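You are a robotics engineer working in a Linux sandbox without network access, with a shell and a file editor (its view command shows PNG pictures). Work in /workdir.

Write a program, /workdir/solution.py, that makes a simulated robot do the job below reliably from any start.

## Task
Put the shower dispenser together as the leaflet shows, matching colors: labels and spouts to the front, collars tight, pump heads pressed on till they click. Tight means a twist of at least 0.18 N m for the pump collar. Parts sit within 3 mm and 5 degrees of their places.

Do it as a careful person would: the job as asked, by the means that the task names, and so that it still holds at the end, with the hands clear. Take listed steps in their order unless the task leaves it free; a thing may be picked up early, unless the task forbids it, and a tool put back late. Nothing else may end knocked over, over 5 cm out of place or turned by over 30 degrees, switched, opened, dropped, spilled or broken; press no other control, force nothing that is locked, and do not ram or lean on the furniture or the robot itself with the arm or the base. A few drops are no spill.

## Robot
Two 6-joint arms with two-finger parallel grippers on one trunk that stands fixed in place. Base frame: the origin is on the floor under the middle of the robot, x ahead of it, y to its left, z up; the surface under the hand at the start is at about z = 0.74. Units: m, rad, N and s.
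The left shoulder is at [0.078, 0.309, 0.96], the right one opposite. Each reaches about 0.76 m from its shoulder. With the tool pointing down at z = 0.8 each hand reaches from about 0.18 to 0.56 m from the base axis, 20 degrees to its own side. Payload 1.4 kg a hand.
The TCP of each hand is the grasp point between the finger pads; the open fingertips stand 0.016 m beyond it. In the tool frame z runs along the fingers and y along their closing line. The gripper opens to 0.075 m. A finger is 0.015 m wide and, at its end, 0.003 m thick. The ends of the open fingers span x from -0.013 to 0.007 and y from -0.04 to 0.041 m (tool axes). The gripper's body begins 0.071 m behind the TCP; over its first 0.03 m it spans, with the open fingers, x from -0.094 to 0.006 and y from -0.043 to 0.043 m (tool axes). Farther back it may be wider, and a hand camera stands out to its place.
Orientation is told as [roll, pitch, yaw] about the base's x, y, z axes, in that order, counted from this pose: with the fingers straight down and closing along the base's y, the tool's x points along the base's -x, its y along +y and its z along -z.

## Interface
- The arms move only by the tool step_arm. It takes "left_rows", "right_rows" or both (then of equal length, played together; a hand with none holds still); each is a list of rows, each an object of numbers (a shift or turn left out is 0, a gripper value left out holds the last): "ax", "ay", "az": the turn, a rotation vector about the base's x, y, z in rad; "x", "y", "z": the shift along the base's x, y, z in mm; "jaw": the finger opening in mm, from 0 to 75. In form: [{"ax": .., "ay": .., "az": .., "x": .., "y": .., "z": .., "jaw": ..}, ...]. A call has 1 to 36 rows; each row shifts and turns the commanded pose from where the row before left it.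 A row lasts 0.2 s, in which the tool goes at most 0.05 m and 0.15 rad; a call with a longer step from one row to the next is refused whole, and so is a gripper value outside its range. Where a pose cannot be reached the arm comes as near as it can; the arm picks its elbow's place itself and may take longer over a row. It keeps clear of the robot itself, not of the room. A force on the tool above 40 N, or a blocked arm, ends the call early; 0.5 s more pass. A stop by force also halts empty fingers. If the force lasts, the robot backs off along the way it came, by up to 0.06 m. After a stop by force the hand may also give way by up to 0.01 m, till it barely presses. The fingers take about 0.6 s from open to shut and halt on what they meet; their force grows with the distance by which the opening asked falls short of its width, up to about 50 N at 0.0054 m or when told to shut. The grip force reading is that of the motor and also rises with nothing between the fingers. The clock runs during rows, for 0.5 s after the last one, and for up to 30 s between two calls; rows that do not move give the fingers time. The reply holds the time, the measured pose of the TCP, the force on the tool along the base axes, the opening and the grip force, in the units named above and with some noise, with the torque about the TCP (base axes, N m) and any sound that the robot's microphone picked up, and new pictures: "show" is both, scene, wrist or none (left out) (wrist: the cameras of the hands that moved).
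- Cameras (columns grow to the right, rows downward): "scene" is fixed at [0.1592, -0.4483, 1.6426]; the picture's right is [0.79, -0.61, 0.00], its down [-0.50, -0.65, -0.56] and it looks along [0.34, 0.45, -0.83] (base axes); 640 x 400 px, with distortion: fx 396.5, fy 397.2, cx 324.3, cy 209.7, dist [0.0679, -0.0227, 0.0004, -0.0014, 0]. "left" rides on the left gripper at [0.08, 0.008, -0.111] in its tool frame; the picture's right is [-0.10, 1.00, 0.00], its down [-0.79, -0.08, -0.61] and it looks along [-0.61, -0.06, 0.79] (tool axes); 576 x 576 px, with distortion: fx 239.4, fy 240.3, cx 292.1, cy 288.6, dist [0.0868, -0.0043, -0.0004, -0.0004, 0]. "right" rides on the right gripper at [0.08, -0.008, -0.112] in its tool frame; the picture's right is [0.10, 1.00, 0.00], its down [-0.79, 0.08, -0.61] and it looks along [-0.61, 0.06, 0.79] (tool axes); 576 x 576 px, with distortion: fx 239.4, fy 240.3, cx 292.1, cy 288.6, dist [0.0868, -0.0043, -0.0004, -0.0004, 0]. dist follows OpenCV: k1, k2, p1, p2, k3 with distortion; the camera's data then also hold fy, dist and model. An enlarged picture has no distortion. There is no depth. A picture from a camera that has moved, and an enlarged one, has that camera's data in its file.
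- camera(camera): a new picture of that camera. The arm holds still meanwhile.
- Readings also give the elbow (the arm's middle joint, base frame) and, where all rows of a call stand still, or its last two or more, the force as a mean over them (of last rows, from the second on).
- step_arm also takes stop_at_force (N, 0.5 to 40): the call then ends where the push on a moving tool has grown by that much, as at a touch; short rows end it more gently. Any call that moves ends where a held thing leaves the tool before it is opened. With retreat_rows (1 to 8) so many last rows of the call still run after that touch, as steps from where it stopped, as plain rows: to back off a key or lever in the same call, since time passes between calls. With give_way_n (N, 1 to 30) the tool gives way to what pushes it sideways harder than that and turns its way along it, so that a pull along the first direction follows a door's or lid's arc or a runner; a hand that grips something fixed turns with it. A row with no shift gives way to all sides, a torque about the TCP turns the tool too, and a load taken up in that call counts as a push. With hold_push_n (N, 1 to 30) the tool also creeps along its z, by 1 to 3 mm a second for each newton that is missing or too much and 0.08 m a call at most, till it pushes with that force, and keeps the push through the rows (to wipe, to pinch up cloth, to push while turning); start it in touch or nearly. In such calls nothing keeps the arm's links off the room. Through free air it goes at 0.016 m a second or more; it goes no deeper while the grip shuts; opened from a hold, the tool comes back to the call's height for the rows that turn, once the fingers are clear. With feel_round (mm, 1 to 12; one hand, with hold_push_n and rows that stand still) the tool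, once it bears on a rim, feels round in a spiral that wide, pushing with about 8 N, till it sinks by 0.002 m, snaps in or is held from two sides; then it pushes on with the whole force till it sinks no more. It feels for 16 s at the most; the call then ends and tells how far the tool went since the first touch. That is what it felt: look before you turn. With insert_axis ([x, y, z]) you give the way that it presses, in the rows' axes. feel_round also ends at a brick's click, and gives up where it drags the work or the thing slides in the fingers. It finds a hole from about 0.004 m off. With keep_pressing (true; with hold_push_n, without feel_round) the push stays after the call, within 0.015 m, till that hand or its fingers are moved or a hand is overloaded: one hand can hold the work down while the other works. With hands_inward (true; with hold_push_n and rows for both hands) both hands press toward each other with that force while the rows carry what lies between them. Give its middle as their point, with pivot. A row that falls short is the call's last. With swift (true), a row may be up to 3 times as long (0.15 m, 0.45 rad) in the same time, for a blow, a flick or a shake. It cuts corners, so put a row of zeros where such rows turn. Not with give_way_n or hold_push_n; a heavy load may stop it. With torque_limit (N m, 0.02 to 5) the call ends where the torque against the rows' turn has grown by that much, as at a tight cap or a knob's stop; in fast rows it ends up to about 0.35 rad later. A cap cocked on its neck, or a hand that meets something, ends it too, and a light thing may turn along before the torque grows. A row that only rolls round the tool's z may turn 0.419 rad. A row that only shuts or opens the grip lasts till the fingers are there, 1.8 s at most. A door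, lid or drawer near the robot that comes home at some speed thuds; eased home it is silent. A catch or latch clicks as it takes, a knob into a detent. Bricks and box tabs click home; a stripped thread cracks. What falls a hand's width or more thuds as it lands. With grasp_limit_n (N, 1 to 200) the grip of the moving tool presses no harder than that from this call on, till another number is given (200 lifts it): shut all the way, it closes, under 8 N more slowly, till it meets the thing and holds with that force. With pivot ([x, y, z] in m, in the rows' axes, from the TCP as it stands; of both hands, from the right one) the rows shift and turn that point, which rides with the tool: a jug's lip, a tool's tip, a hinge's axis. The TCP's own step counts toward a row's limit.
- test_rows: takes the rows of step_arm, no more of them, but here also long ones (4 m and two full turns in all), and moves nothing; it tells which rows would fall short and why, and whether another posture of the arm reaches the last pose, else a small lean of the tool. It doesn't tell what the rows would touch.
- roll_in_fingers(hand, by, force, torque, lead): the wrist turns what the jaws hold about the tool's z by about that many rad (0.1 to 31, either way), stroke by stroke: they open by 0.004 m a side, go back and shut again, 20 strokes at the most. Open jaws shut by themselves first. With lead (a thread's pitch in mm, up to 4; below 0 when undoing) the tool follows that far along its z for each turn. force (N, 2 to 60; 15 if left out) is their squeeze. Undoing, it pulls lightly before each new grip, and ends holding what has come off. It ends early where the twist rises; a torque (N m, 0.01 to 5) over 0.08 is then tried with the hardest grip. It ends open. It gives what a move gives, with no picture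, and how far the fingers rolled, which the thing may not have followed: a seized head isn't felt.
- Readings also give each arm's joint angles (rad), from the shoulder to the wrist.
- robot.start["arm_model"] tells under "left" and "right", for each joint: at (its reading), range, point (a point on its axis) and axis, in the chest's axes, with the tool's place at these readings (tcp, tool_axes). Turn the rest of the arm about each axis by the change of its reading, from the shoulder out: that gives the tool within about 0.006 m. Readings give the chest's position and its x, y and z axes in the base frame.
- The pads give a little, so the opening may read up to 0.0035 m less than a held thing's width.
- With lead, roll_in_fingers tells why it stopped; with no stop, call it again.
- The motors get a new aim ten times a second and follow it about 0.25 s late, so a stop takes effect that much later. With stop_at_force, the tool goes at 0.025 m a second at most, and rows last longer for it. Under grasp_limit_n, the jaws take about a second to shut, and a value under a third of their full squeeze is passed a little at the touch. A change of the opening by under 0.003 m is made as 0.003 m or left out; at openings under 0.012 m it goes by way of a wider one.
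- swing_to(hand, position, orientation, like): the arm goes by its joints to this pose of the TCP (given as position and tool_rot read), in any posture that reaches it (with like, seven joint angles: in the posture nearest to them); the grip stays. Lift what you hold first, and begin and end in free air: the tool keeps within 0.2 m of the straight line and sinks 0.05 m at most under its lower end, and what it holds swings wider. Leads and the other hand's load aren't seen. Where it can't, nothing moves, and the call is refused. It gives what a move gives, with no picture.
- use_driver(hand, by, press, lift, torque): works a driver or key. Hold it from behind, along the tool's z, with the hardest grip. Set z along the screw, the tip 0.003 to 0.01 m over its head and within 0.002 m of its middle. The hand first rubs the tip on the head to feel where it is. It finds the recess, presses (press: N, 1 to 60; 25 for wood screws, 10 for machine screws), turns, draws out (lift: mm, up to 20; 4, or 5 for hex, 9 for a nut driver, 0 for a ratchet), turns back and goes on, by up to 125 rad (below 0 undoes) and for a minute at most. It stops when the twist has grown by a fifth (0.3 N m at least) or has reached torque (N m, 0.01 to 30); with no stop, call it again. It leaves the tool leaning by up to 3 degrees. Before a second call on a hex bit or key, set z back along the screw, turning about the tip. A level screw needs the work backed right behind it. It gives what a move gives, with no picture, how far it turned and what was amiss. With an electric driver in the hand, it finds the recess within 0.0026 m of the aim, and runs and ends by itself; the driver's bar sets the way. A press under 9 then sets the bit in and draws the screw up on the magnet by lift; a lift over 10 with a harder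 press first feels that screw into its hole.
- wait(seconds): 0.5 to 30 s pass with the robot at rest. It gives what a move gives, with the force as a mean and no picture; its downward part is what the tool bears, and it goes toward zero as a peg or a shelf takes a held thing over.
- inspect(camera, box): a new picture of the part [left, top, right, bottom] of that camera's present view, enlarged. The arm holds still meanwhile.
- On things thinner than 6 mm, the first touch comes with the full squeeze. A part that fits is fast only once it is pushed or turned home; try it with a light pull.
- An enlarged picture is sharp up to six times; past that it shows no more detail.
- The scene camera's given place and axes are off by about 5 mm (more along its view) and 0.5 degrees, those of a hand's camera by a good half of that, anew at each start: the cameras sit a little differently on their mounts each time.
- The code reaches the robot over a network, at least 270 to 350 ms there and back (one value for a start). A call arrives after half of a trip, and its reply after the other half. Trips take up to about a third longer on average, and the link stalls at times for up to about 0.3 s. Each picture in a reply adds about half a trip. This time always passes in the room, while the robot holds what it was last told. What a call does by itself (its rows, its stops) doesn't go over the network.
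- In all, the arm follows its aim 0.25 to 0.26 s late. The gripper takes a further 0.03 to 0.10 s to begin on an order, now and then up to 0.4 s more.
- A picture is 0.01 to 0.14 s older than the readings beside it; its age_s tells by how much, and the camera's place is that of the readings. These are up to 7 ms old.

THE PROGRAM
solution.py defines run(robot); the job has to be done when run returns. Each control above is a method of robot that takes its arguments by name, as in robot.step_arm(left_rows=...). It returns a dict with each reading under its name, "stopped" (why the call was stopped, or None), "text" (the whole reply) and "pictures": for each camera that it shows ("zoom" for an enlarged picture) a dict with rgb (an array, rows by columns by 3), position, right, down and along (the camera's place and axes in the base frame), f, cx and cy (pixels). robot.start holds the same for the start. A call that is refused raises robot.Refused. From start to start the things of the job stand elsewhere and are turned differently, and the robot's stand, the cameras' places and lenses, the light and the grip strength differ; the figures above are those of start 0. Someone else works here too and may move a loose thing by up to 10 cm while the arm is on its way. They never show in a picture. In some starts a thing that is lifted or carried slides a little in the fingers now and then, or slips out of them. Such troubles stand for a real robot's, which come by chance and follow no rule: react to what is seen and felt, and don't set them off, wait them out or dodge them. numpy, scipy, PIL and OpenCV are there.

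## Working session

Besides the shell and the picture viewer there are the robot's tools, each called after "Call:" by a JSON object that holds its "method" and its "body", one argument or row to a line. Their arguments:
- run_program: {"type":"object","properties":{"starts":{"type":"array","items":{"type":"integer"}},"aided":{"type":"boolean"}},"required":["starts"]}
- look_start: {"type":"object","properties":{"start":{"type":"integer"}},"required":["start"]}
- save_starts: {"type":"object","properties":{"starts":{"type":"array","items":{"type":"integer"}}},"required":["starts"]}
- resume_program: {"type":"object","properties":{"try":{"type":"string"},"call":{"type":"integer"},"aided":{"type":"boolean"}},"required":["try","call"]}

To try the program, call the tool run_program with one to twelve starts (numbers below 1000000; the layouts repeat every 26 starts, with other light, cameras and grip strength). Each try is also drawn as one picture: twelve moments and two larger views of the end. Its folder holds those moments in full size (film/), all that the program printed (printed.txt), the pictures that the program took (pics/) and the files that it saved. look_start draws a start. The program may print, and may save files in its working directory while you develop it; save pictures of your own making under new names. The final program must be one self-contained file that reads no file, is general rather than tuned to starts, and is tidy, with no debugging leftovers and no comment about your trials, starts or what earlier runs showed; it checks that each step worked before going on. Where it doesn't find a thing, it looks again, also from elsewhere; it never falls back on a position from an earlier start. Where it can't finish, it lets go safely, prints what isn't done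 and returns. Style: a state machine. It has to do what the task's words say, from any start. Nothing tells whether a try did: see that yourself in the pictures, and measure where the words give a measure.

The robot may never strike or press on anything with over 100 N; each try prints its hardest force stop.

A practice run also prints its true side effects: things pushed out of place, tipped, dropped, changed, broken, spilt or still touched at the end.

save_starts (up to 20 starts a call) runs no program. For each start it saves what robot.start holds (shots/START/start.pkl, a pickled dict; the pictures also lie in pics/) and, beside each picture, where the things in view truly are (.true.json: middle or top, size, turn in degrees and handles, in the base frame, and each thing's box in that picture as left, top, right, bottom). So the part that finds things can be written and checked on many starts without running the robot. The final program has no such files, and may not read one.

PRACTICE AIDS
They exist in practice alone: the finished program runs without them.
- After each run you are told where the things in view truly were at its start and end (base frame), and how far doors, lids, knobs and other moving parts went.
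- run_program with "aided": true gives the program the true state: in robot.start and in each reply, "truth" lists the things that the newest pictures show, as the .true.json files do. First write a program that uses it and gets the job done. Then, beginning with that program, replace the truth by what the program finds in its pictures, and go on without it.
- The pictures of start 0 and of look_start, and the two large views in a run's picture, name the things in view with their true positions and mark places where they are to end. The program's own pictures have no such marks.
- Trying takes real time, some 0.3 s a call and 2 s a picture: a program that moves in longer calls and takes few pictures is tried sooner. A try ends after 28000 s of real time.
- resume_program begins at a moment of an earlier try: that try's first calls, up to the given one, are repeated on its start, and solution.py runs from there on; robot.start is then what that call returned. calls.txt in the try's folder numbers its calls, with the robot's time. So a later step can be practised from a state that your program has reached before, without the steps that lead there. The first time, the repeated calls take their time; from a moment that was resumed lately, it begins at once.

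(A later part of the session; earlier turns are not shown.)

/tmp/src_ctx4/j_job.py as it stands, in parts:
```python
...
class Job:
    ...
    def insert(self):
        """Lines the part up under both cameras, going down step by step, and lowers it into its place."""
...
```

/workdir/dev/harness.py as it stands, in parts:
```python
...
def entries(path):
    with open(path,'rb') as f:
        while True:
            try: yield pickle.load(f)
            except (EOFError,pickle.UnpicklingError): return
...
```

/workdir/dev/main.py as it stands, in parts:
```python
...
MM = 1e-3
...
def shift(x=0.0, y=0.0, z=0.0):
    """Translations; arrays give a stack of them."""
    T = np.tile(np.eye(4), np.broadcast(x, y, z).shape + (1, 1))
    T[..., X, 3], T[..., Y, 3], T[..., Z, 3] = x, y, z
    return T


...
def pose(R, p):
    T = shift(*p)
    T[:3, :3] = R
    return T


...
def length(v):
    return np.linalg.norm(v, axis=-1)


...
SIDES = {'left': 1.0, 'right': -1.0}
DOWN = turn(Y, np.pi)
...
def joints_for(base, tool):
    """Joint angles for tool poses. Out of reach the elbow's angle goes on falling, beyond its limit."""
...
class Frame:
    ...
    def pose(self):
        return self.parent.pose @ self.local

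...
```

View /workdir/v/a.png

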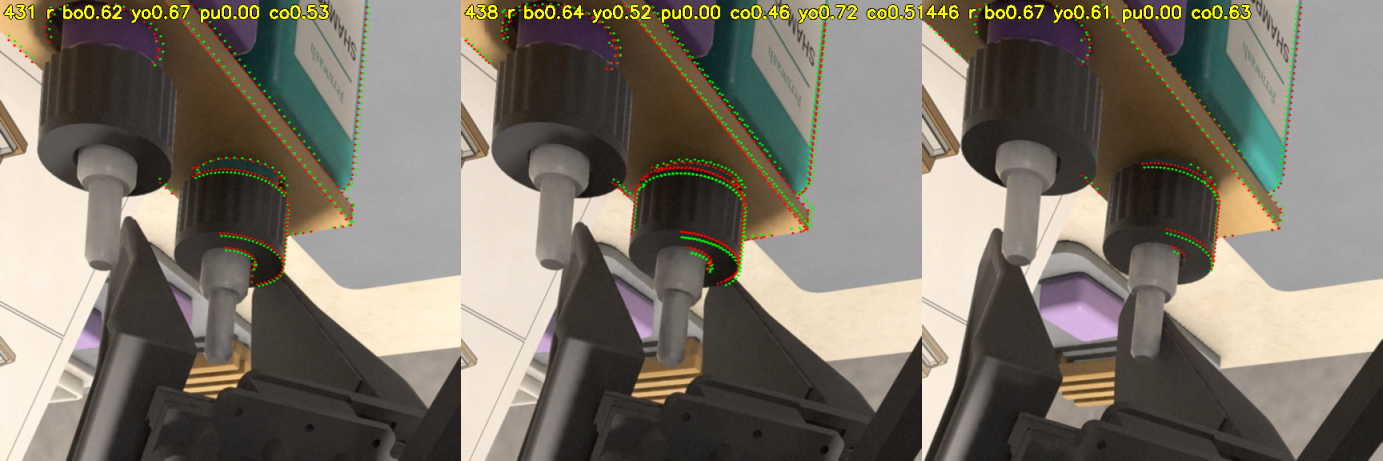

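```bash
cd /workdir && cat > /tmp/t13.py <<'E'
import sys,glob;sys.path.insert(0,'/workdir/dev')
from harness import *
for run in sys.argv[1:]:
    cmd={};rows_out=[]
    for n,name,kw,r,_ in entries(f'/workdir/runs/{run}/rec.pkl'):
        def rd(h): return pose(Rotation.from_euler('xyz',r[h+'_tool_rot']).as_matrix(),r[h+'_position'])@DOWN
        if name=='start': cmd={h:rd(h) for h in SIDES};continue
        if name=='swing_to': cmd[kw['hand']]=pose(Rotation.from_euler('xyz',kw['orientation']).as_matrix(),kw['position'])@DOWN
        if name!='step_arm': continue
        h='left' if 'left_rows' in kw else 'right';M_=shift(.06,.3*SIDES[h],.96);path=[]
        for row in kw[h+'_rows']:
            T=cmd[h];cmd[h]=pose(Rotation.from_rotvec([row[k] for k in('ax','ay','az')]).as_matrix()@T[:3,:3],T[:3,3]+np.array([row[k] for k in 'xyz'])*MM);path.append(joints_for(M_,cmd[h]))
        if r['stopped']: cmd[h]=rd(h);continue
        q=np.degrees(path[-1]);l=np.degrees(joints_for(M_,rd(h)));d=length((cmd[h]-rd(h))[:3,3])*1e3;emin=np.degrees(np.min(path,0)[2])
        if (emin<36 or d>30) and not kw.get('hold_push_n') and n<452+1000*(run!='019_start53'): print(run,n,h[0],len(path),'emin %.0f'%emin,'cmd',q.round(),'read-cmd',(l-q).round(1),'d %.0f'%d,'OUT' if any('out of reach' in k for k in r) else '')
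E
python3 /tmp/t13.py 019_start53 019_start54 019_start163 018_start26 018_start27 | cut -c1-170 | head -60
```

```text
019_start53 391 l 15 emin 34 cmd [-37.  58.  36.  70.  42.  61.] read-cmd [ 0.2 -0.8 -0.9  0.4 -0.3 -0.1] d 11 
019_start53 423 l 4 emin 36 cmd [-37.  62.  36.  66.  41.  61.] read-cmd [ 0.1  0.6  0.5  0.   0.6 -0.2] d 8 
019_start53 424 l 4 emin 35 cmd [-37.  62.  35.  68.  41.  61.] read-cmd [-0.1  0.7  0.6 -0.5  0.5 -0.2] d 8 
019_start53 425 l 5 emin 35 cmd [-37.  62.  35.  68.  44.  63.] read-cmd [ 0.1  0.3  0.1 -0.  -0.4 -0.3] d 4 
019_start53 426 l 1 emin 35 cmd [-37.  62.  35.  68.  44.  63.] read-cmd [ 0.1  1.1 -2.1  1.8 -0.2 -0.1] d 2 
019_start53 439 l 3 emin 30 cmd [-38.  66.  30.  70.  42.  62.] read-cmd [ 0.2  0.4 -0.9  1.4  0.3 -0.3] d 4 
019_start53 440 l 5 emin 29 cmd [-37.  66.  29.  69.  44.  62.] read-cmd [ 0.1  0.2 -0.4  1.1 -0.5 -0.1] d 4 
019_start53 441 l 1 emin 29 cmd [-37.  66.  29.  69.  44.  62.] read-cmd [ 0.1  0.3 -0.6  1.6 -0.  -0.1] d 5 
019_start53 442 l 5 emin 39 cmd [-33.  45.  73.  31.  24.  26.] read-cmd [-0.3 -3.3 -1.7 -6.9  3.6  1.2] d 67 
019_start53 445 l 5 emin 30 cmd [-37.  66.  30.  70.  43.  62.] read-cmd [  1.2   6.  -11.5   7.4  -3.5  -7.4] d 11 OUT
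019_start53 447 l 6 emin 25 cmd [-39.  64.  32.  68.  43.  62.] read-cmd [ 1.3  1.6 -5.3  1.3 -1.9 -7.4] d 14 
019_start53 448 l 3 emin 27 cmd [-37.  64.  32.  67.  43.  62.] read-cmd [  0.1   6.  -12.2   6.9  -3.5 -11.8] d 7 OUT
019_start53 449 l 16 emin 25 cmd [-37.  69.  25.  76.  43.  61.] read-cmd [ -0.    1.1  -9.8  -0.5  -4.1 -14.4] d 39 OUT
019_start53 450 l 7 emin 25 cmd [-37.  63.  32.  68.  43.  62.] read-cmd [ -0.1   6.4 -15.2   6.6  -5.2 -18.6] d 11 OUT
019_start53 451 l 17 emin 25 cmd [-15. -11. 127.  12. -29. -19.] read-cmd [ -21.8   80.5 -109.5   63.4   66.5   59.7] d 199 OUT
019_start54 171 l 19 emin 35 cmd [ 11.  69.  38.  21.   7. -12.] read-cmd [-0.1 -1.   0.5 -0.4  0.2  0.4] d 9 
019_start54 175 l 6 emin 36 cmd [ 11.  68.  36.  24.   6. -13.] read-cmd [-0.1  0.8  1.7 -1.5  0.2  0.1] d 18 
019_start54 212 l 12 emin 36 cmd [ 18.  65.  40.  44. -14. -15.] read-cmd [ 0.  -2.1  2.2 -0.9  0.3  0.2] d 10 
019_start54 321 l 8 emin 32 cmd [-38.  52.  32.  45.  -1.   0.] read-cmd [ 0.  -0.4 -0.4 -0.5 -0.3  0. ] d 8 
019_start54 323 l 11 emin 30 cmd [-11.   9.  94.  28.  -6.  -5.] read-cmd [ 0.1 -0.6 -0.2  0.7 -0.1 -0. ] d 5 
019_start54 345 r 9 emin 33 cmd [42. 50. 36. 42.  8.  2.] read-cmd [-0.  -1.4  0.9 -0.2 -0.6 -0.5] d 9 
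019_start54 587 l 11 emin 33 cmd [-33.  55.  35.  80.  30.  81.] read-cmd [ 0.2 -2.1  2.8 -1.7 -0.4  0. ] d 5 
019_start54 664 l 3 emin 33 cmd [-28.  52.  33.  74.  -1.   1.] read-cmd [ 0.1 -0.5  0.2 -0.7 -0.2 -0.1] d 4 
019_start54 667 l 14 emin 31 cmd [ -0.   8. 139.  10.  -5. -17.] read-cmd [ 0.2 -0.8 -0.6  1.1 -0.2 -0.4] d 6 
019_start163 57 l 15 emin 35 cmd [-42.  56.  37.  58. -14. -27.] read-cmd [ 0.3 -0.4 -0.3  0.4 -0.  -0.1] d 5 
019_start163 379 l 8 emin 31 cmd [-43.  57.  34.  79.  28.  69.] read-cmd [ 0.2  0.3 -1.7  0.9  0.  -0.4] d 6 
019_start163 382 l 4 emin 32 cmd [-44.  54.  46.  68.  28.  70.] read-cmd [ 0.4  1.6 -1.6  1.2  0.1 -0.9] d 8 
019_start163 577 l 19 emin 35 cmd [-31.  44.  48.  70.  -7. -14.] read-cmd [-0.1 -0.8  0.2  0.2  0.1  0.1] d 5 
018_start26 83 l 22 emin 30 cmd [-39.  53.  53.  31.  33.  33.] read-cmd [ 0.  -0.9  0.5 -0.3 -0.2 -0.3] d 6 
018_start27 77 l 23 emin 30 cmd [-43.  63.  32.  61.  49.  54.] read-cmd [-0.2 -1.2  0.9  0.8  0.   0.1] d 7 
018_start27 81 l 2 emin 33 cmd [-43.  63.  34.  58.  47.  52.] read-cmd [-0.3 -1.3  1.1 -0.4  0.6  0. ] d 8 
018_start27 84 l 4 emin 34 cmd [-43.  61.  34.  58.  48.  54.] read-cmd [-0.   0.9  0.5  0.2 -0.8 -0.3] d 13 
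018_start27 85 l 4 emin 34 cmd [-43.  62.  34.  57.  48.  52.] read-cmd [ 0.1 -0.4  1.5 -0.5 -0.3  0.3] d 5 
018_start27 88 l 4 emin 36 cmd [-43.  62.  36.  57.  47.  51.] read-cmd [ 0.   0.1 -0.2  0.5 -0.1  0.2] d 1 
018_start27 89 l 5 emin 36 cmd [-43.  62.  36.  58.  48.  54.] read-cmd [ 0.1  0.   0.4 -0.  -0.7 -0.5] d 4 
018_start27 90 l 3 emin 36 cmd [-43.  60.  36.  58.  48.  54.] read-cmd [ 0.   0.4  1.4 -0.7 -0.2 -0.1] d 11 
018_start27 94 l 4 emin 34 cmd [-43.  61.  34.  59.  48.  53.] read-cmd [ 0.1 -0.   1.  -0.5 -0.3  0.1] d 5 
018_start27 95 l 4 emin 35 cmd [-43.  61.  35.  59.  47.  55.] read-cmd [-0.  -0.4  1.8 -0.9  0.4 -0.7] d 5 
018_start27 97 l 5 emin 36 cmd [-43.  63.  36.  57.  48.  54.] read-cmd [-0.  -1.  -0.4 -0.2 -0.2 -0.6] d 12 
018_start27 98 l 4 emin 36 cmd [-43.  64.  36.  57.  46.  52.] read-cmd [-0.  -2.2  0.7 -0.9  1.1  0.4] d 20 
018_start27 101 l 2 emin 36 cmd [-43.  60.  36.  58.  48.  53.] read-cmd [ 0.3  1.5  0.2 -0.7 -0.3 -0. ] d 15 
018_start27 107 l 4 emin 35 cmd [-43.  62.  35.  58.  48.  55.] read-cmd [ 0.  -0.1  0.2 -0.2  0.1 -0.2] d 1 
018_start27 108 l 4 emin 35 cmd [-43.  62.  35.  58.  48.  53.] read-cmd [ 0.   0.1 -0.3  0.4  0.   0.3] d 1 
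018_start27 111 l 4 emin 35 cmd [-43.  62.  35.  59.  48.  55.] read-cmd [ 0.  -0.4  1.8 -1.1  0.  -0.7] d 5 
018_start27 116 l 5 emin 35 cmd [-43.  64.  35.  58.  47.  54.] read-cmd [ 0.  -1.1  0.6 -0.1  0.3 -0.7] d 9 
018_start27 117 l 3 emin 35 cmd [-43.  63.  35.  58.  48.  55.] read-cmd [ 0.1 -0.4  1.2 -1.   0.3 -0.8] d 2 
```

```bash
cd /workdir && cat > /tmp/t14.py <<'E'
import sys,glob;sys.path.insert(0,'/workdir/dev')
from harness import *
cmd={}
for n,name,kw,r,_ in entries(f'/workdir/runs/019_start53/rec.pkl'):
    def rd(h): return pose(Rotation.from_euler('xyz',r[h+'_tool_rot']).as_matrix(),r[h+'_position'])@DOWN
    if name=='start': cmd={h:rd(h) for h in SIDES};continue
    if name=='swing_to': cmd[kw['hand']]=pose(Rotation.from_euler('xyz',kw['orientation']).as_matrix(),kw['position'])@DOWN
    if name!='step_arm': continue
    h='left' if 'left_rows' in kw else 'right';M_=shift(.06,.3*SIDES[h],.96)
    for i,row in enumerate(kw[h+'_rows']):
        T=cmd[h];cmd[h]=pose(Rotation.from_rotvec([row[k] for k in('ax','ay','az')]).as_matrix()@T[:3,:3],T[:3,3]+np.array([row[k] for k in 'xyz'])*MM)
        if n in(442,443,444,445) or n in (434,441) and i<4: print(n,np.degrees(joints_for(M_,cmd[h])).round(1),cmd[h][:3,3]*1e3)
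    if r['stopped']: cmd[h]=rd(h)
    if n in(434,441,442,443,444,445): print('   read',np.degrees(joints_for(M_,rd(h))).round(1),np.degrees(r[h+'_joint angles']).round(1),r[h+'_position'],[(k,v) for k,v in r.items() if 'reach' in k or 'allow' in k],r[h+'_torque'],{k:v for k,v in kw.items() if 'rows' not in k})
E
python3 /tmp/t14.py
```

```text
434 [-36.6  58.6  44.9  59.1  39.5  56.1] [541.09  39.33 876.04]
434 [-35.9  54.9  53.3  53.3  36.6  50.7] [534.19  45.67 867.11]
434 [-35.1  50.   63.1  43.5  32.9  41.7] [532.73  47.51 864.74]
434 [-34.2  46.5  70.2  36.   28.5  33.5] [531.57  49.24 862.57]
   read [-19.5  62.6  38.8  67.1 -39.6 -60.4] [ 19.5  62.6   0.   38.8  67.1  50.4 -60.5] [0.5346, 0.0512, 0.8655] [("left joints allow a turn about the tool's z of", [0.873, -0.349])] [-0.02, -0.02, 0.12] {}
441 [-37.4  66.   28.9  68.6  43.7  61.8] [552.11  32.6  888.51]
   read [-37.4  66.3  28.3  70.2  43.7  61.6] [ 37.4  66.4   0.   28.1  70.2 133.8  61.6] [0.5488, 0.0358, 0.8878] [("left joints allow a turn about the tool's z of", [0.0, -0.873])] [-0.01, 0.1, 0.01] {'grasp_limit_n': 15}
442 [-36.8  61.4  39.3  61.8  40.2  56.3] [546.27  35.59 877.98]
442 [-36.1  56.9  49.7  55.1  36.6  50.9] [537.34  40.81 867.09]
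442 [-35.4  51.6  60.3  45.   33.   42. ] [535.85  42.66 864.68]
442 [-34.5  47.9  67.8  37.2  28.6  33.7] [534.68  44.42 862.49]
442 [-33.5  45.1  73.3  31.2  23.7  26.1] [533.73  45.9  860.55]
   read [-33.8  41.8  71.7  24.3  27.3  27.2] [ 33.8  41.8   0.   71.7  24.2 117.2  27.2] [0.567, 0.0309, 0.9173] [("left joints allow a turn about the tool's z of", [2.618, -1.571])] [-0.12, -0.09, 0.16] {}
443 [-33.6  43.6  72.5  27.8  25.4  26.6] [550.8   38.06 886.1 ]
443 [-33.8  42.1  71.7  24.4  27.2  27.2] [566.23  31.14 913.67]
443 [-33.7  42.1  71.8  24.4  27.1  27.1] [566.06  31.57 912.63]
   read [-33.7  42.   74.2  26.5  27.6  26.4] [ 33.7  42.    0.   74.2  26.4 117.6  26.4] [0.5518, 0.0435, 0.8947] [("left joints allow a turn about the tool's z of", [2.618, -1.571])] [0.15, 0.0, 0.0] {}
444 [-33.7  42.1  71.8  24.4  27.1  27.1] [566.06  31.57 912.63]
   read [-33.7  41.8  74.7  26.5  27.6  26. ] [ 33.7  41.9   0.   74.6  26.6 117.7  26.1] [0.5501, 0.0454, 0.8936] [('left hand out of reach, approached as far as the arm can', "row 1 (row 1: the arm can't take that pose from this posture; short by 0.0 m and 0.087 rad)"), ("left joints allow a turn about the tool's z of", [2.618, -1.571])] [0.05, 0.05, 0.0] {'grasp_limit_n': 200}
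445 [-34.3  42.4  74.1  27.2  28.   26.2] [547.59  41.82 890.58]
445 [-35.4  47.7  65.9  35.9  31.3  35. ] [545.27  34.84 878.57]
445 [-36.3  51.5  58.4  44.   35.9  43.2] [545.31  34.7  880.15]
445 [-36.9  56.8  47.9  54.6  39.8  52.2] [545.41  34.59 881.95]
445 [-37.5  65.8  29.7  69.8  42.9  61.8] [545.48  34.57 884.02]
   read [-36.3  71.8  18.2  77.2  39.4  54.4] [ 36.3  72.2   0.   17.4  77.7 129.5  54.5] [0.5418, 0.0427, 0.8771] [('left hand out of reach, approached as far as the arm can', "row 5 (row 5: the arm can't take that pose from this posture; short by 0.002 m and 0.087 rad)"), ("left joints allow a turn about the tool's z of", [0.0, -1.047])] [0.04, 0.06, -0.06] {}
```

```bash
cd /workdir && awk '$1>=119 && $1<=137' runs/019_start53/log.txt | cut -c1-130; python3 dev/tr.py 019_start53 120 138 wash | cut -c1-150; python3 ov.py 019_start53 121 123 131 s=.7 p=1
```

```text
119 167    see 118 holder 0.64/238 d=1.5 0.6deg
119 167    see 118 teal bottle 0.57/402 d=1.4 1.1deg
119 167    see 119 holder 0.64/179 d=1.0 0.1deg
119 167    see 119 teal bottle 0.75/225 d=1.1 0.2deg
119 167 DONE teal bottle [-0.3 -0.6 -0.9] [-0.1  0.   0.9] ([0.536, 0.043, 0.82], -90.0, 0)
119 167 == choose teal bottle left lean 28 head -40  cpu 15
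119 167 == approach orange bottle left lean 28 head -40 STAGE cpu 18
121 167    see 121 orange bottle 0.56/445 d=4.5 0.3deg
121 167 == grasp orange bottle left lean 51 head -5 STAGE cpu 18
123 167    see 123 orange bottle 0.59/302 d=1.6 0.1deg
124 180   nudge [ 0.    0.    1.69 -2.53 -0.47  0.4 ] err [ 0.31 -0.68  0.85 -0.92  0.1   0.14] lead [-0.32  1.16 -0.69  0.47 -0.6
125 182   nudge [ 0.    0.    1.05 -1.   -1.23  0.  ] err [ 0.13 -0.11 -0.31 -0.4   0.3  -0.  ] lead [-0.29  0.6   0.47 -0.01 -1. 
126 184   nudge [ 0.    0.    0.    1.06 -0.79  0.  ] err [ 0.14 -0.25  0.64 -0.86  0.29 -0.  ] lead [-0.29  0.54 -0.55  1.66 -1.2
127 185   nudge [ 0.    0.    0.    0.   -0.84  0.  ] err [ 0.14  0.08 -0.23  0.29  0.22 -0.  ] lead [-0.28  0.2  -0.04  0.15 -1.5
128 187   nudge [ 0.    0.    0.    0.   -0.73  0.  ] err [ 0.17  0.12 -0.18  0.16 -0.32 -0.  ] lead [-0.32 -0.02  0.16 -0.08 -1.2
128 187   settle 5 calls [-0.43  1.58  2.55]
131 187    see 131 orange bottle 0.84/287 d=0.6 1.0deg
131 187 == carry orange bottle left lean 51 head -7 STAGE cpu 19
132 196 TROUBLE the left arm was stopped: stopped in row 5 (left hand): the held thing left the tool; the commanded pose is now th
132 196 == recover orange bottle left lean 47 head -17 STAGE cpu 22
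134 198 == choose orange bottle left lean 47 head -17 STAGE cpu 22
137 198    search orange bottle True [0.7  0.25 0.77]
137 198 == choose orange bottle left lean 36 head -20 STAGE cpu 23
137 198 == approach orange bottle left lean 36 head -20 STAGE cpu 26
120 step l t175 n14 p[723, 262, 811] F[2, -1, 0] Tz-0.03 w75.0 g0 | wash (762, 257, 766) y85 t90
121 insp l
122 step l t178 n6 p[727, 261, 773] F[-1, 0, 1] Tz-0.02 w69.9 g0
123 insp l
124 step l t180 n6 p[729, 260, 772] F[-1, 0, 1] Tz-0.01 w69.9 g0
125 step l t182 n5 p[731, 259, 772] F[3, 0, 0] Tz0.04 w69.9 g0
126 step l t184 n5 p[728, 259, 770] F[1, 1, 0] Tz0.03 w69.9 g0
127 step l t185 n4 p[728, 259, 770] F[4, 1, -1] Tz0.11 w69.9 g0
128 step l t187 n3 p[728, 258, 769] F[1, 0, -1] Tz0.08 w69.9 g0
129 step l t188 n1 p[727, 257, 770] F[1, 0, 0] Tz0.07 w51.9 g50 | wash (762, 255, 766) y86 t90
130 step l t190 n4 p[723, 260, 810] F[9, -1, -2] Tz0.03 w51.9 g51 | wash (757, 255, 803) y86 t92
131 insp l | wash (757, 255, 803) y86 t91
132 step l t196 n18 p[696, 280, 872] F[0, 0, 0] Tz-0.02 w44.3 g0 STOP stopped in row 5 (left hand): the held thing left the tool; the comman | wash (6
133 step l t197 n1 p[696, 280, 871] F[1, -1, 0] Tz-0.01 w44.3 g0
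134 step l t198 n1 p[696, 279, 871] F[1, 0, 0] Tz0.02 w61.3 g0
135 swin l t199 n0 p[696, 280, 872] F[8, 0, 1] Tz0.00 w61.3 g0
136 step l t202 n7 p[536, 333, 992] F[-3, -2, -3] Tz0.08 w75.0 g0
137 insp l
138 step l t208 n7 p[650, 258, 824] F[-9, 1, 0] Tz-0.04 w75.0 g0
```

View /workdir/v/a.png

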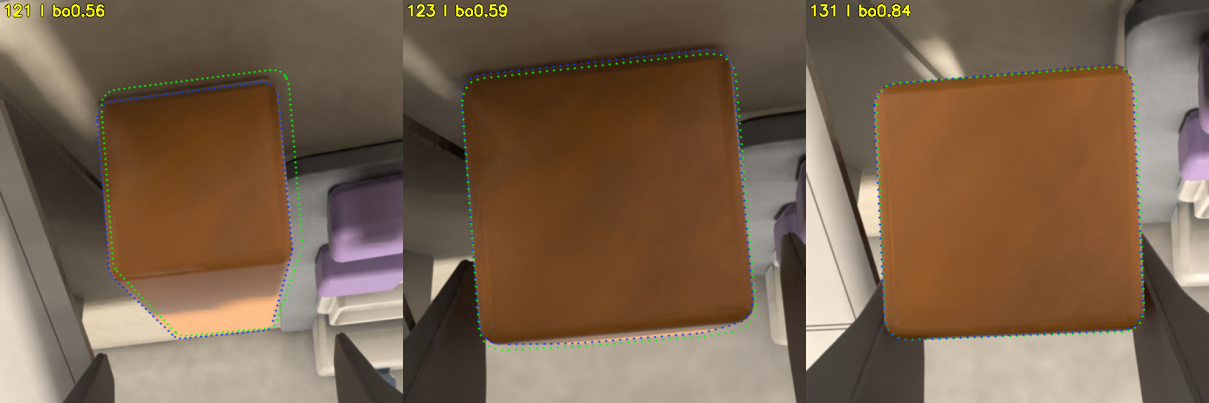

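```bash
cd /workdir && wc -l src/*.py && cat build.sh && cat src/e_arm.py
```

```text
   150 src/a_geometry.py
   160 src/b_shapes.py
   257 src/c_vision.py
   116 src/d_belief.py
   123 src/e_arm.py
   126 src/f_parts.py
   190 src/g_world.py
   267 src/h_planner.py
   168 src/i_driver.py
   621 src/j_job.py
  2178 total
#!/bin/bash
# joins the sources into dev/main.py (the self-contained program)
cat /workdir/src/[a-z]_*.py > /workdir/dev/main.py
# ------------------------------------------------------------------------------------------------------ the arms

STIFFNESS = np.array([80.0, 80.0, 80.0, 10.0, 10.0, 10.0])
PLAY = np.array([0.17, 0.0, 0.0, 0.17, 0.2, 0.22]) * DEG
SAG = np.array([0.0, 0.007, 0.0, 0.0, 0.0, 0.0])
HAND_WEIGHT, HAND_CENTRE = np.array([0.0, 0.0, -8.0]), np.array([-0.035, 0.0, -0.11])
OPEN = 75 * MM


class Arm:
    """One arm. Its angles q are those of the links; the commands lead them by what friction takes."""

    def __init__(self, belief, name, start):
        self.name, self.side = name, SIDES[name]
        self.mount = shift(0.06, 0.3 * self.side, 0.96)
        self.base = Frame(belief, Room, self.mount, spread(8, 0.6))
        self.offset = JointErrors(belief, np.array([0.5, 0.5, 0.5, 2.8, 2.2, 2.8]) * DEG)
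        self.posture = JointErrors(belief, np.array([0.12, 0.25, 0.25, 0.4, 0.3, 0.25]) * DEG)
        self.wander = JointErrors(belief, np.array([0.08, 0.12, 0.1, 0.15, 0.15, 0.15]) * DEG)
        self.lead = np.array([[-0.47, -0.85, -0.85, -0.7, -0.65, -0.6], [0.47, 0.8, 0.5, 0.9, 0.75, 0.7]]) * DEG
        self.command = self.link = joints_for(self.mount, self.read_pose(start))
        self.jaw = self.width = start[name + '_gripper_width']
        self.held, self.adrift, self.resting = None, False, None
        self.lens = Lens(start['pictures'][name])
        self.eye = inverse(self.read_pose(start)) @ Picture(start['pictures'][name], None).read
        self.camera = Frame(belief, self, self.eye, spread(3.2, 0.25))
        self.solved = (None, None)

    def read_pose(self, reply):
        R = Rotation.from_euler('xyz', reply[self.name + '_tool_rot']).as_matrix()
        return pose(R, reply[self.name + '_position']) @ DOWN

    @property
    def errors(self):
        return self.offset.value + self.posture.value + self.wander.value + SAG * self.link

    @property
    def q(self):
        return self.link + self.errors

    @property
    def frames(self):
        key = self.q.tobytes() + self.base.local.tobytes()
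        if key != self.solved[0]:
            self.solved = key, chain(self.base.pose, self.q)
        return self.solved[1]

    @property
    def pose(self):
        return self.frames[-1]

    def jacobian(self):
        J = self.base.jacobian()
        J[:, self.offset.slot] = J[:, self.posture.slot] = J[:, self.wander.slot] = joint_twists(self.frames)
        return J

    def joints(self, tools):
        return joints_for(self.base.pose, tools)

    def tools(self, q):
        return chain(self.base.pose, q)[..., -1, :, :]

    def margin(self, q):
        """How far the joints are from their nearest limit, both as they are and as they are read."""
        slack = np.abs(self.offset.value) / 2
        middle = q - self.offset.value / 2
        return (np.minimum(middle - LOWEST, HIGHEST - middle) - slack).min(-1)

    def balls(self, q, jaw):
        """Balls that fill the hand and the forearm, for joint angles of shape (..., 6)."""
        frames = chain(self.base.pose, q)
        hand = hand_balls(jaw, self.side)
        elbow, wrist = frames[..., 2, None, :3, 3], frames[..., 3, None, :3, 3]
        forearm = wrist + (elbow - wrist) * np.array([[0.0], [0.25], [0.5], [0.75]])
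        return np.concatenate([apply(frames[..., -1, :, :], hand[:, :3]), forearm], -2), np.r_[hand[:, 3], [0.05] * 4]

    def take_reading(self, tool, moved=False):
        """Works out where the links are from where the motors are, with the play between them."""
        read = joints_for(self.mount, tool)
        frames = chain(self.mount, read)
        weight = np.r_[HAND_WEIGHT, np.cross(apply(frames[-1], HAND_CENTRE[None])[0], HAND_WEIGHT)]
        load = weight @ joint_twists(frames) / STIFFNESS - (self.command - read)
        link = np.where(np.abs(load) > 0.1 * DEG, read + PLAY * np.sign(load),
                        np.clip(self.link, read - PLAY, read + PLAY))
        gone = np.abs(link - self.link)
        self.wander.fade(np.exp(-gone.max() / 0.5 - np.minimum(gone / DEG, 0.15) - (0.02 if moved else 0.003)))
        self.posture.fade(np.full(6, np.exp(-(gone.max() / 0.8) ** 2)))
        self.link = link

    def take_view(self, camera):
        """Takes the camera's pose that came with a picture: as a reading, or else to mend the drift between the two."""
        if self.resting is None:
            self.take_reading(camera @ inverse(self.eye))
        else:
            self.eye = inverse(self.resting) @ camera

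    def commands(self, path):
        """The commands that take the links along a path of angles. Friction is taken up before the start; a joint
        that is to go on keeps the lead at which it sticks now, and one that is to stay gets half of that."""
        steps, lead = np.diff(path, axis=0), self.command - self.link
        ahead = np.abs(path[-1] - path[:-1]) + np.abs(steps)
        fresh = np.where(steps > 0, self.lead[1], self.lead[0]) * (0.8 + 0.2 * ramp(np.abs(steps), 0, DEG))
        stuck = (np.abs(steps) < DEG) & (lead * fresh > fresh ** 2) & (np.abs(lead) < 1.6 * DEG)
        moving = (ahead > 0.15 * DEG) & (np.abs(steps) > 0.02 * DEG)
        leads = np.where(moving, np.where(stuck, lead, fresh), np.clip(lead / 2, *(self.lead / 2)))
        commands = path[1:] + leads
        if np.abs(leads[0] - lead).max() > 0.8 * DEG:
            commands = np.vstack([path[0] + 0.8 * leads[0], commands])
        return commands - self.errors - SAG * (commands - self.q)

    def give_under(self, q, force, point):
        """By how much the commands must lead at some joint angles for the tool to press with a force at a point."""
        return np.r_[force, np.cross(point, force)] @ joint_twists(chain(self.base.pose, q)) / STIFFNESS

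    def learn_friction(self, path):
        """After a free move: notes by how much the joints that went far stay behind their commands."""
        last = path[-1] - path[max(len(path) - 4, 0)]
        steady = (np.abs(last) > 0.8 * DEG) & (last * (path[-1] - path[-2]) > 0)
        for j in np.nonzero(steady)[0]:
            row = int(last[j] > 0)
            self.lead[row, j] += 0.2 * np.clip(self.command[j] - self.link[j] - self.lead[row, j], -DEG, DEG)
```

```bash
cd /workdir && cat src/i_driver.py
```

```text
# ------------------------------------------------------------------------------------------- moving and looking

ROW_KEYS = ('x', 'y', 'z', 'ax', 'ay', 'az')
MOST_ROWS, ROW_SHIFT, ROW_TURN = 36, 0.049, 0.147
SCATTER = np.array([0.15, 0.3, 0.3, 0.25, 0.22, 0.2]) * DEG
JOINT_SETS = np.arange(64)[:, None] >> np.arange(6) & 1


class Trouble(Exception):
    """Something did not go as planned; the job takes stock and tries again."""


class Driver:
    """Sends the arms along paths of joint angles, and takes the pictures."""

    def __init__(self, robot, world, planner):
        self.robot, self.world, self.planner = robot, world, planner
        self.reply = robot.start

    def note(self, reply, arm, paused=False):
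        self.reply = reply
        for each in self.world.arms:
            each.take_reading(each.read_pose(reply), moved=each is arm)
            each.resting = each.read_pose(reply) if paused or each is not arm else None
            each.width = reply[each.name + '_gripper_width']

    def send(self, arm, commands, jaw=None, **options):
        """Plays joint commands as rows."""
        corners = np.vstack([arm.command, np.clip(commands, LOWEST, HIGHEST)])
        tools = chain(arm.mount, corners)[:, -1]
        parts = np.ceil(np.maximum(*(size / most for size, most in zip(steps_of(tools), (ROW_SHIFT, ROW_TURN)))) * 1.05)
        path = resample(corners, np.maximum(parts, 1))
        while len(path) > 1:
            part, path = path[:MOST_ROWS + 1], path[MOST_ROWS:]
            tools = chain(arm.mount, part)[:, -1]
            steps = np.c_[np.diff(tools[:, :3, 3], axis=0) / MM, rotvec(tools[1:] @ inverse(tools[:-1]))]
            rows = [dict(zip(ROW_KEYS, step)) for step in steps.tolist()]
            if jaw is not None:
                rows[0]['jaw'], arm.jaw = float(jaw / MM), jaw
            reply = self.robot.step_arm(**{arm.name + '_rows': rows}, **options)
            arm.command = part[-1]
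            if reply['stopped']:
                arm.command, arm.adrift = joints_for(arm.mount, arm.read_pose(reply)), True
            self.note(reply, arm, paused=np.abs(steps[-2:]).max() < 1e-6)
            if reply['stopped']:
                raise Trouble(f"the {arm.name} arm was stopped: {reply['stopped']}")

    def follow(self, arm, path, jaw=None, pause=0):
        """Takes the links along a path that starts where they are, and gives them some rows to come to rest."""
        commands = arm.commands(path)
        self.send(arm, np.vstack([commands] + [commands[-1]] * pause), jaw)

    def travel(self, arm, goal, jaw=None):
        """Goes to some joint angles, slower where there is little room. Tells whether there was a free way."""
        self.regain(arm)
        corners = self.planner.route(arm, goal)
        if corners is None:
            return False
        q = resample(corners, np.abs(np.diff(corners, axis=0)).max(1) / 0.04 + 0.01)
        pace = 0.35 + 0.55 * ramp(self.planner.room(arm, q), 0.01, 0.05)
        pace[[0, -1]] = 0.15
        shifts, turns = steps_of(arm.tools(q))
        path = resample(q, np.maximum(shifts / ROW_SHIFT, turns / ROW_TURN) * 2 / (pace[1:] + pace[:-1]) + 1e-3)
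        self.follow(arm, path, jaw)
        arm.learn_friction(path)
        return True

    def regain(self, arm):
        """After a stop the command is known only roughly; a swing in free air sets it anew."""
        if arm.adrift and self.planner.room(arm, arm.q[None])[0] > 0.015:
            self.ease(arm)

    def ease(self, arm):
        """Sets the command to where the arm is, so that it presses no more."""
        command = np.clip(arm.link, LOWEST, HIGHEST)
        T = chain(arm.mount, command)[-1]
        angles = Rotation.from_matrix((T @ inverse(DOWN))[:3, :3]).as_euler('xyz')
        reply = self.robot.swing_to(hand=arm.name, position=T[:3, 3].tolist(), orientation=angles.tolist())
        arm.command, arm.adrift = command, False
        self.note(reply, arm)

    def line(self, arm, tools, pace=0.012):
        """The path along straight lines through some tool poses, with so many metres to a row."""
        path, T = [arm.q], arm.pose
        for goal in tools:
            step = twist_of(inverse(T) @ goal)
            rows = int(max(length(step[:3]), 0.2 * length(step[3:])) / pace) + 1
            path += [arm.joints(T @ motion(step * k / rows)) for k in range(1, rows + 1)]
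            T = goal
        if arm.margin(np.array(path[1:])).min() < -1.5 * DEG:
            raise Trouble(f'out of the reach of the {arm.name} arm')

    def glide(self, arm, *tools, pace=0.012, jaw=None):
        self.follow(arm, self.line(arm, tools, pace), jaw)

    def nudge(self, arm, tool, points, upright=0.25):
        """A small move that takes points of the tool's frame to where a pose has them; their height counts less.
        Each joint that moves stops a little beside its aim, so it uses as few of them as will do."""
        twists, here = joint_twists(arm.frames), apply(arm.pose, points)
        weights = np.array([1, 1, upright]) / len(points) ** 0.5
        shifts = (twists[:3].T[:, None] + np.cross(twists[3:].T[:, None], here)) * weights
        J = np.vstack([shifts.reshape(6, -1).T, 0.04 * twists[3:], np.diag(0.012 + 0.04 * length(shifts.reshape(6, -1)))])
        wanted = np.r_[((apply(tool, points) - here) * weights).ravel(), 0.04 * rotvec(tool @ inverse(arm.pose)), [0] * 6]
        steps = np.linalg.pinv(J * JOINT_SETS[:, None]) @ wanted
        cost = length(steps @ J.T - wanted) ** 2 + JOINT_SETS @ (SCATTER * length(J.T)) ** 2
        step = steps[1 + np.argmin(cost[1:])]
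        path = np.linspace(arm.q, arm.q + step, 2 + int(np.abs(step).max() / DEG))
        self.follow(arm, path, pause=2)

    def settle(self, arm, tool, point, tolerance):
        """Brings the tool to a pose, till a point of the tool's frame is there."""
        for k in range(5):
            miss = (arm.pose - tool) @ np.r_[point, 1]
            if max(length(miss[:2]), 0.6 * abs(miss[Z])) < tolerance * (1 + 0.1 * k):
                break
            if length(miss) > 0.007:
                self.glide(arm, tool)
            else:
                self.nudge(arm, tool, np.array([point]), 0.6)

    def bear(self, arm, path, force, point):
        """Takes the links along a path while the tool presses down at a point."""
        give = [arm.give_under(q, np.array([0.0, 0.0, -force]), point) for q in path[1:]]
        self.send(arm, arm.commands(path)[1 - len(path):] + give)

    def push(self, arm, q, force, point):
        """Presses straight down at a point, with the links near some joint angles. Tells whether a click was heard."""
        give = arm.give_under(q, np.array([0.0, 0.0, -force]), point)
        way = unit((arm.tools(q + give) - arm.tools(q))[:3, 3])
        arm.adrift = True
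        self.send(arm, arm.commands(np.array([arm.q, q]))[-1:] + give, hold_push_n=force, insert_axis=way.tolist())
        return any(sound in str(self.reply.get('heard')) for sound in ('snap', 'click'))

    def rise(self, arm):
        """Lifts a hand straight up, till it has room or can go no higher."""
        q = arm.joints(shift(z=np.arange(0, 0.15, 0.01)) @ arm.pose)
        roomy = self.planner.gaps(*self.planner.body(arm, q)).min(-1) > 0.018
        enough = roomy[:-1] | (arm.margin(q[1:]) < -DEG)
        top = np.argmax(np.r_[enough, True])
        if top:
            self.follow(arm, np.vstack([arm.q, q[1:top + 1]]))

    def set_jaw(self, arm, jaw, **options):
        self.send(arm, arm.command[None], jaw, **options)

    def picture(self, arm, points=None, border=0.0):
        """A picture from a hand's camera, enlarged to some points with a border round them."""
        if points is None:
            raw = self.robot.camera(camera=arm.name)['pictures'][arm.name]
        else:
            P = apply(inverse(arm.camera.pose), points)
            uv = np.clip(arm.lens.project(P), 0, arm.lens.size)
            pixels = 4 + border * arm.lens.f[0] / max(np.median(P[:, Z]), 0.05)
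            half = np.clip(np.ptp(uv, axis=0).max() / 2 + pixels, 48, arm.lens.size.min() / 2)
            middle = np.clip((uv.min(0) + uv.max(0)) / 2, half, arm.lens.size - half)
            box = np.r_[middle - half, middle + half].round().astype(int).tolist()
            raw = self.robot.inspect(camera=arm.name, box=box)['pictures']['zoom']
        picture = Picture(raw, arm.camera)
        arm.take_view(picture.read)
        return picture


def steps_of(tools):
    """How far a tool shifts and turns from pose to pose."""
    return length(np.diff(tools[:, :3, 3], axis=0)), length(rotvec(tools[1:] @ inverse(tools[:-1])))
```

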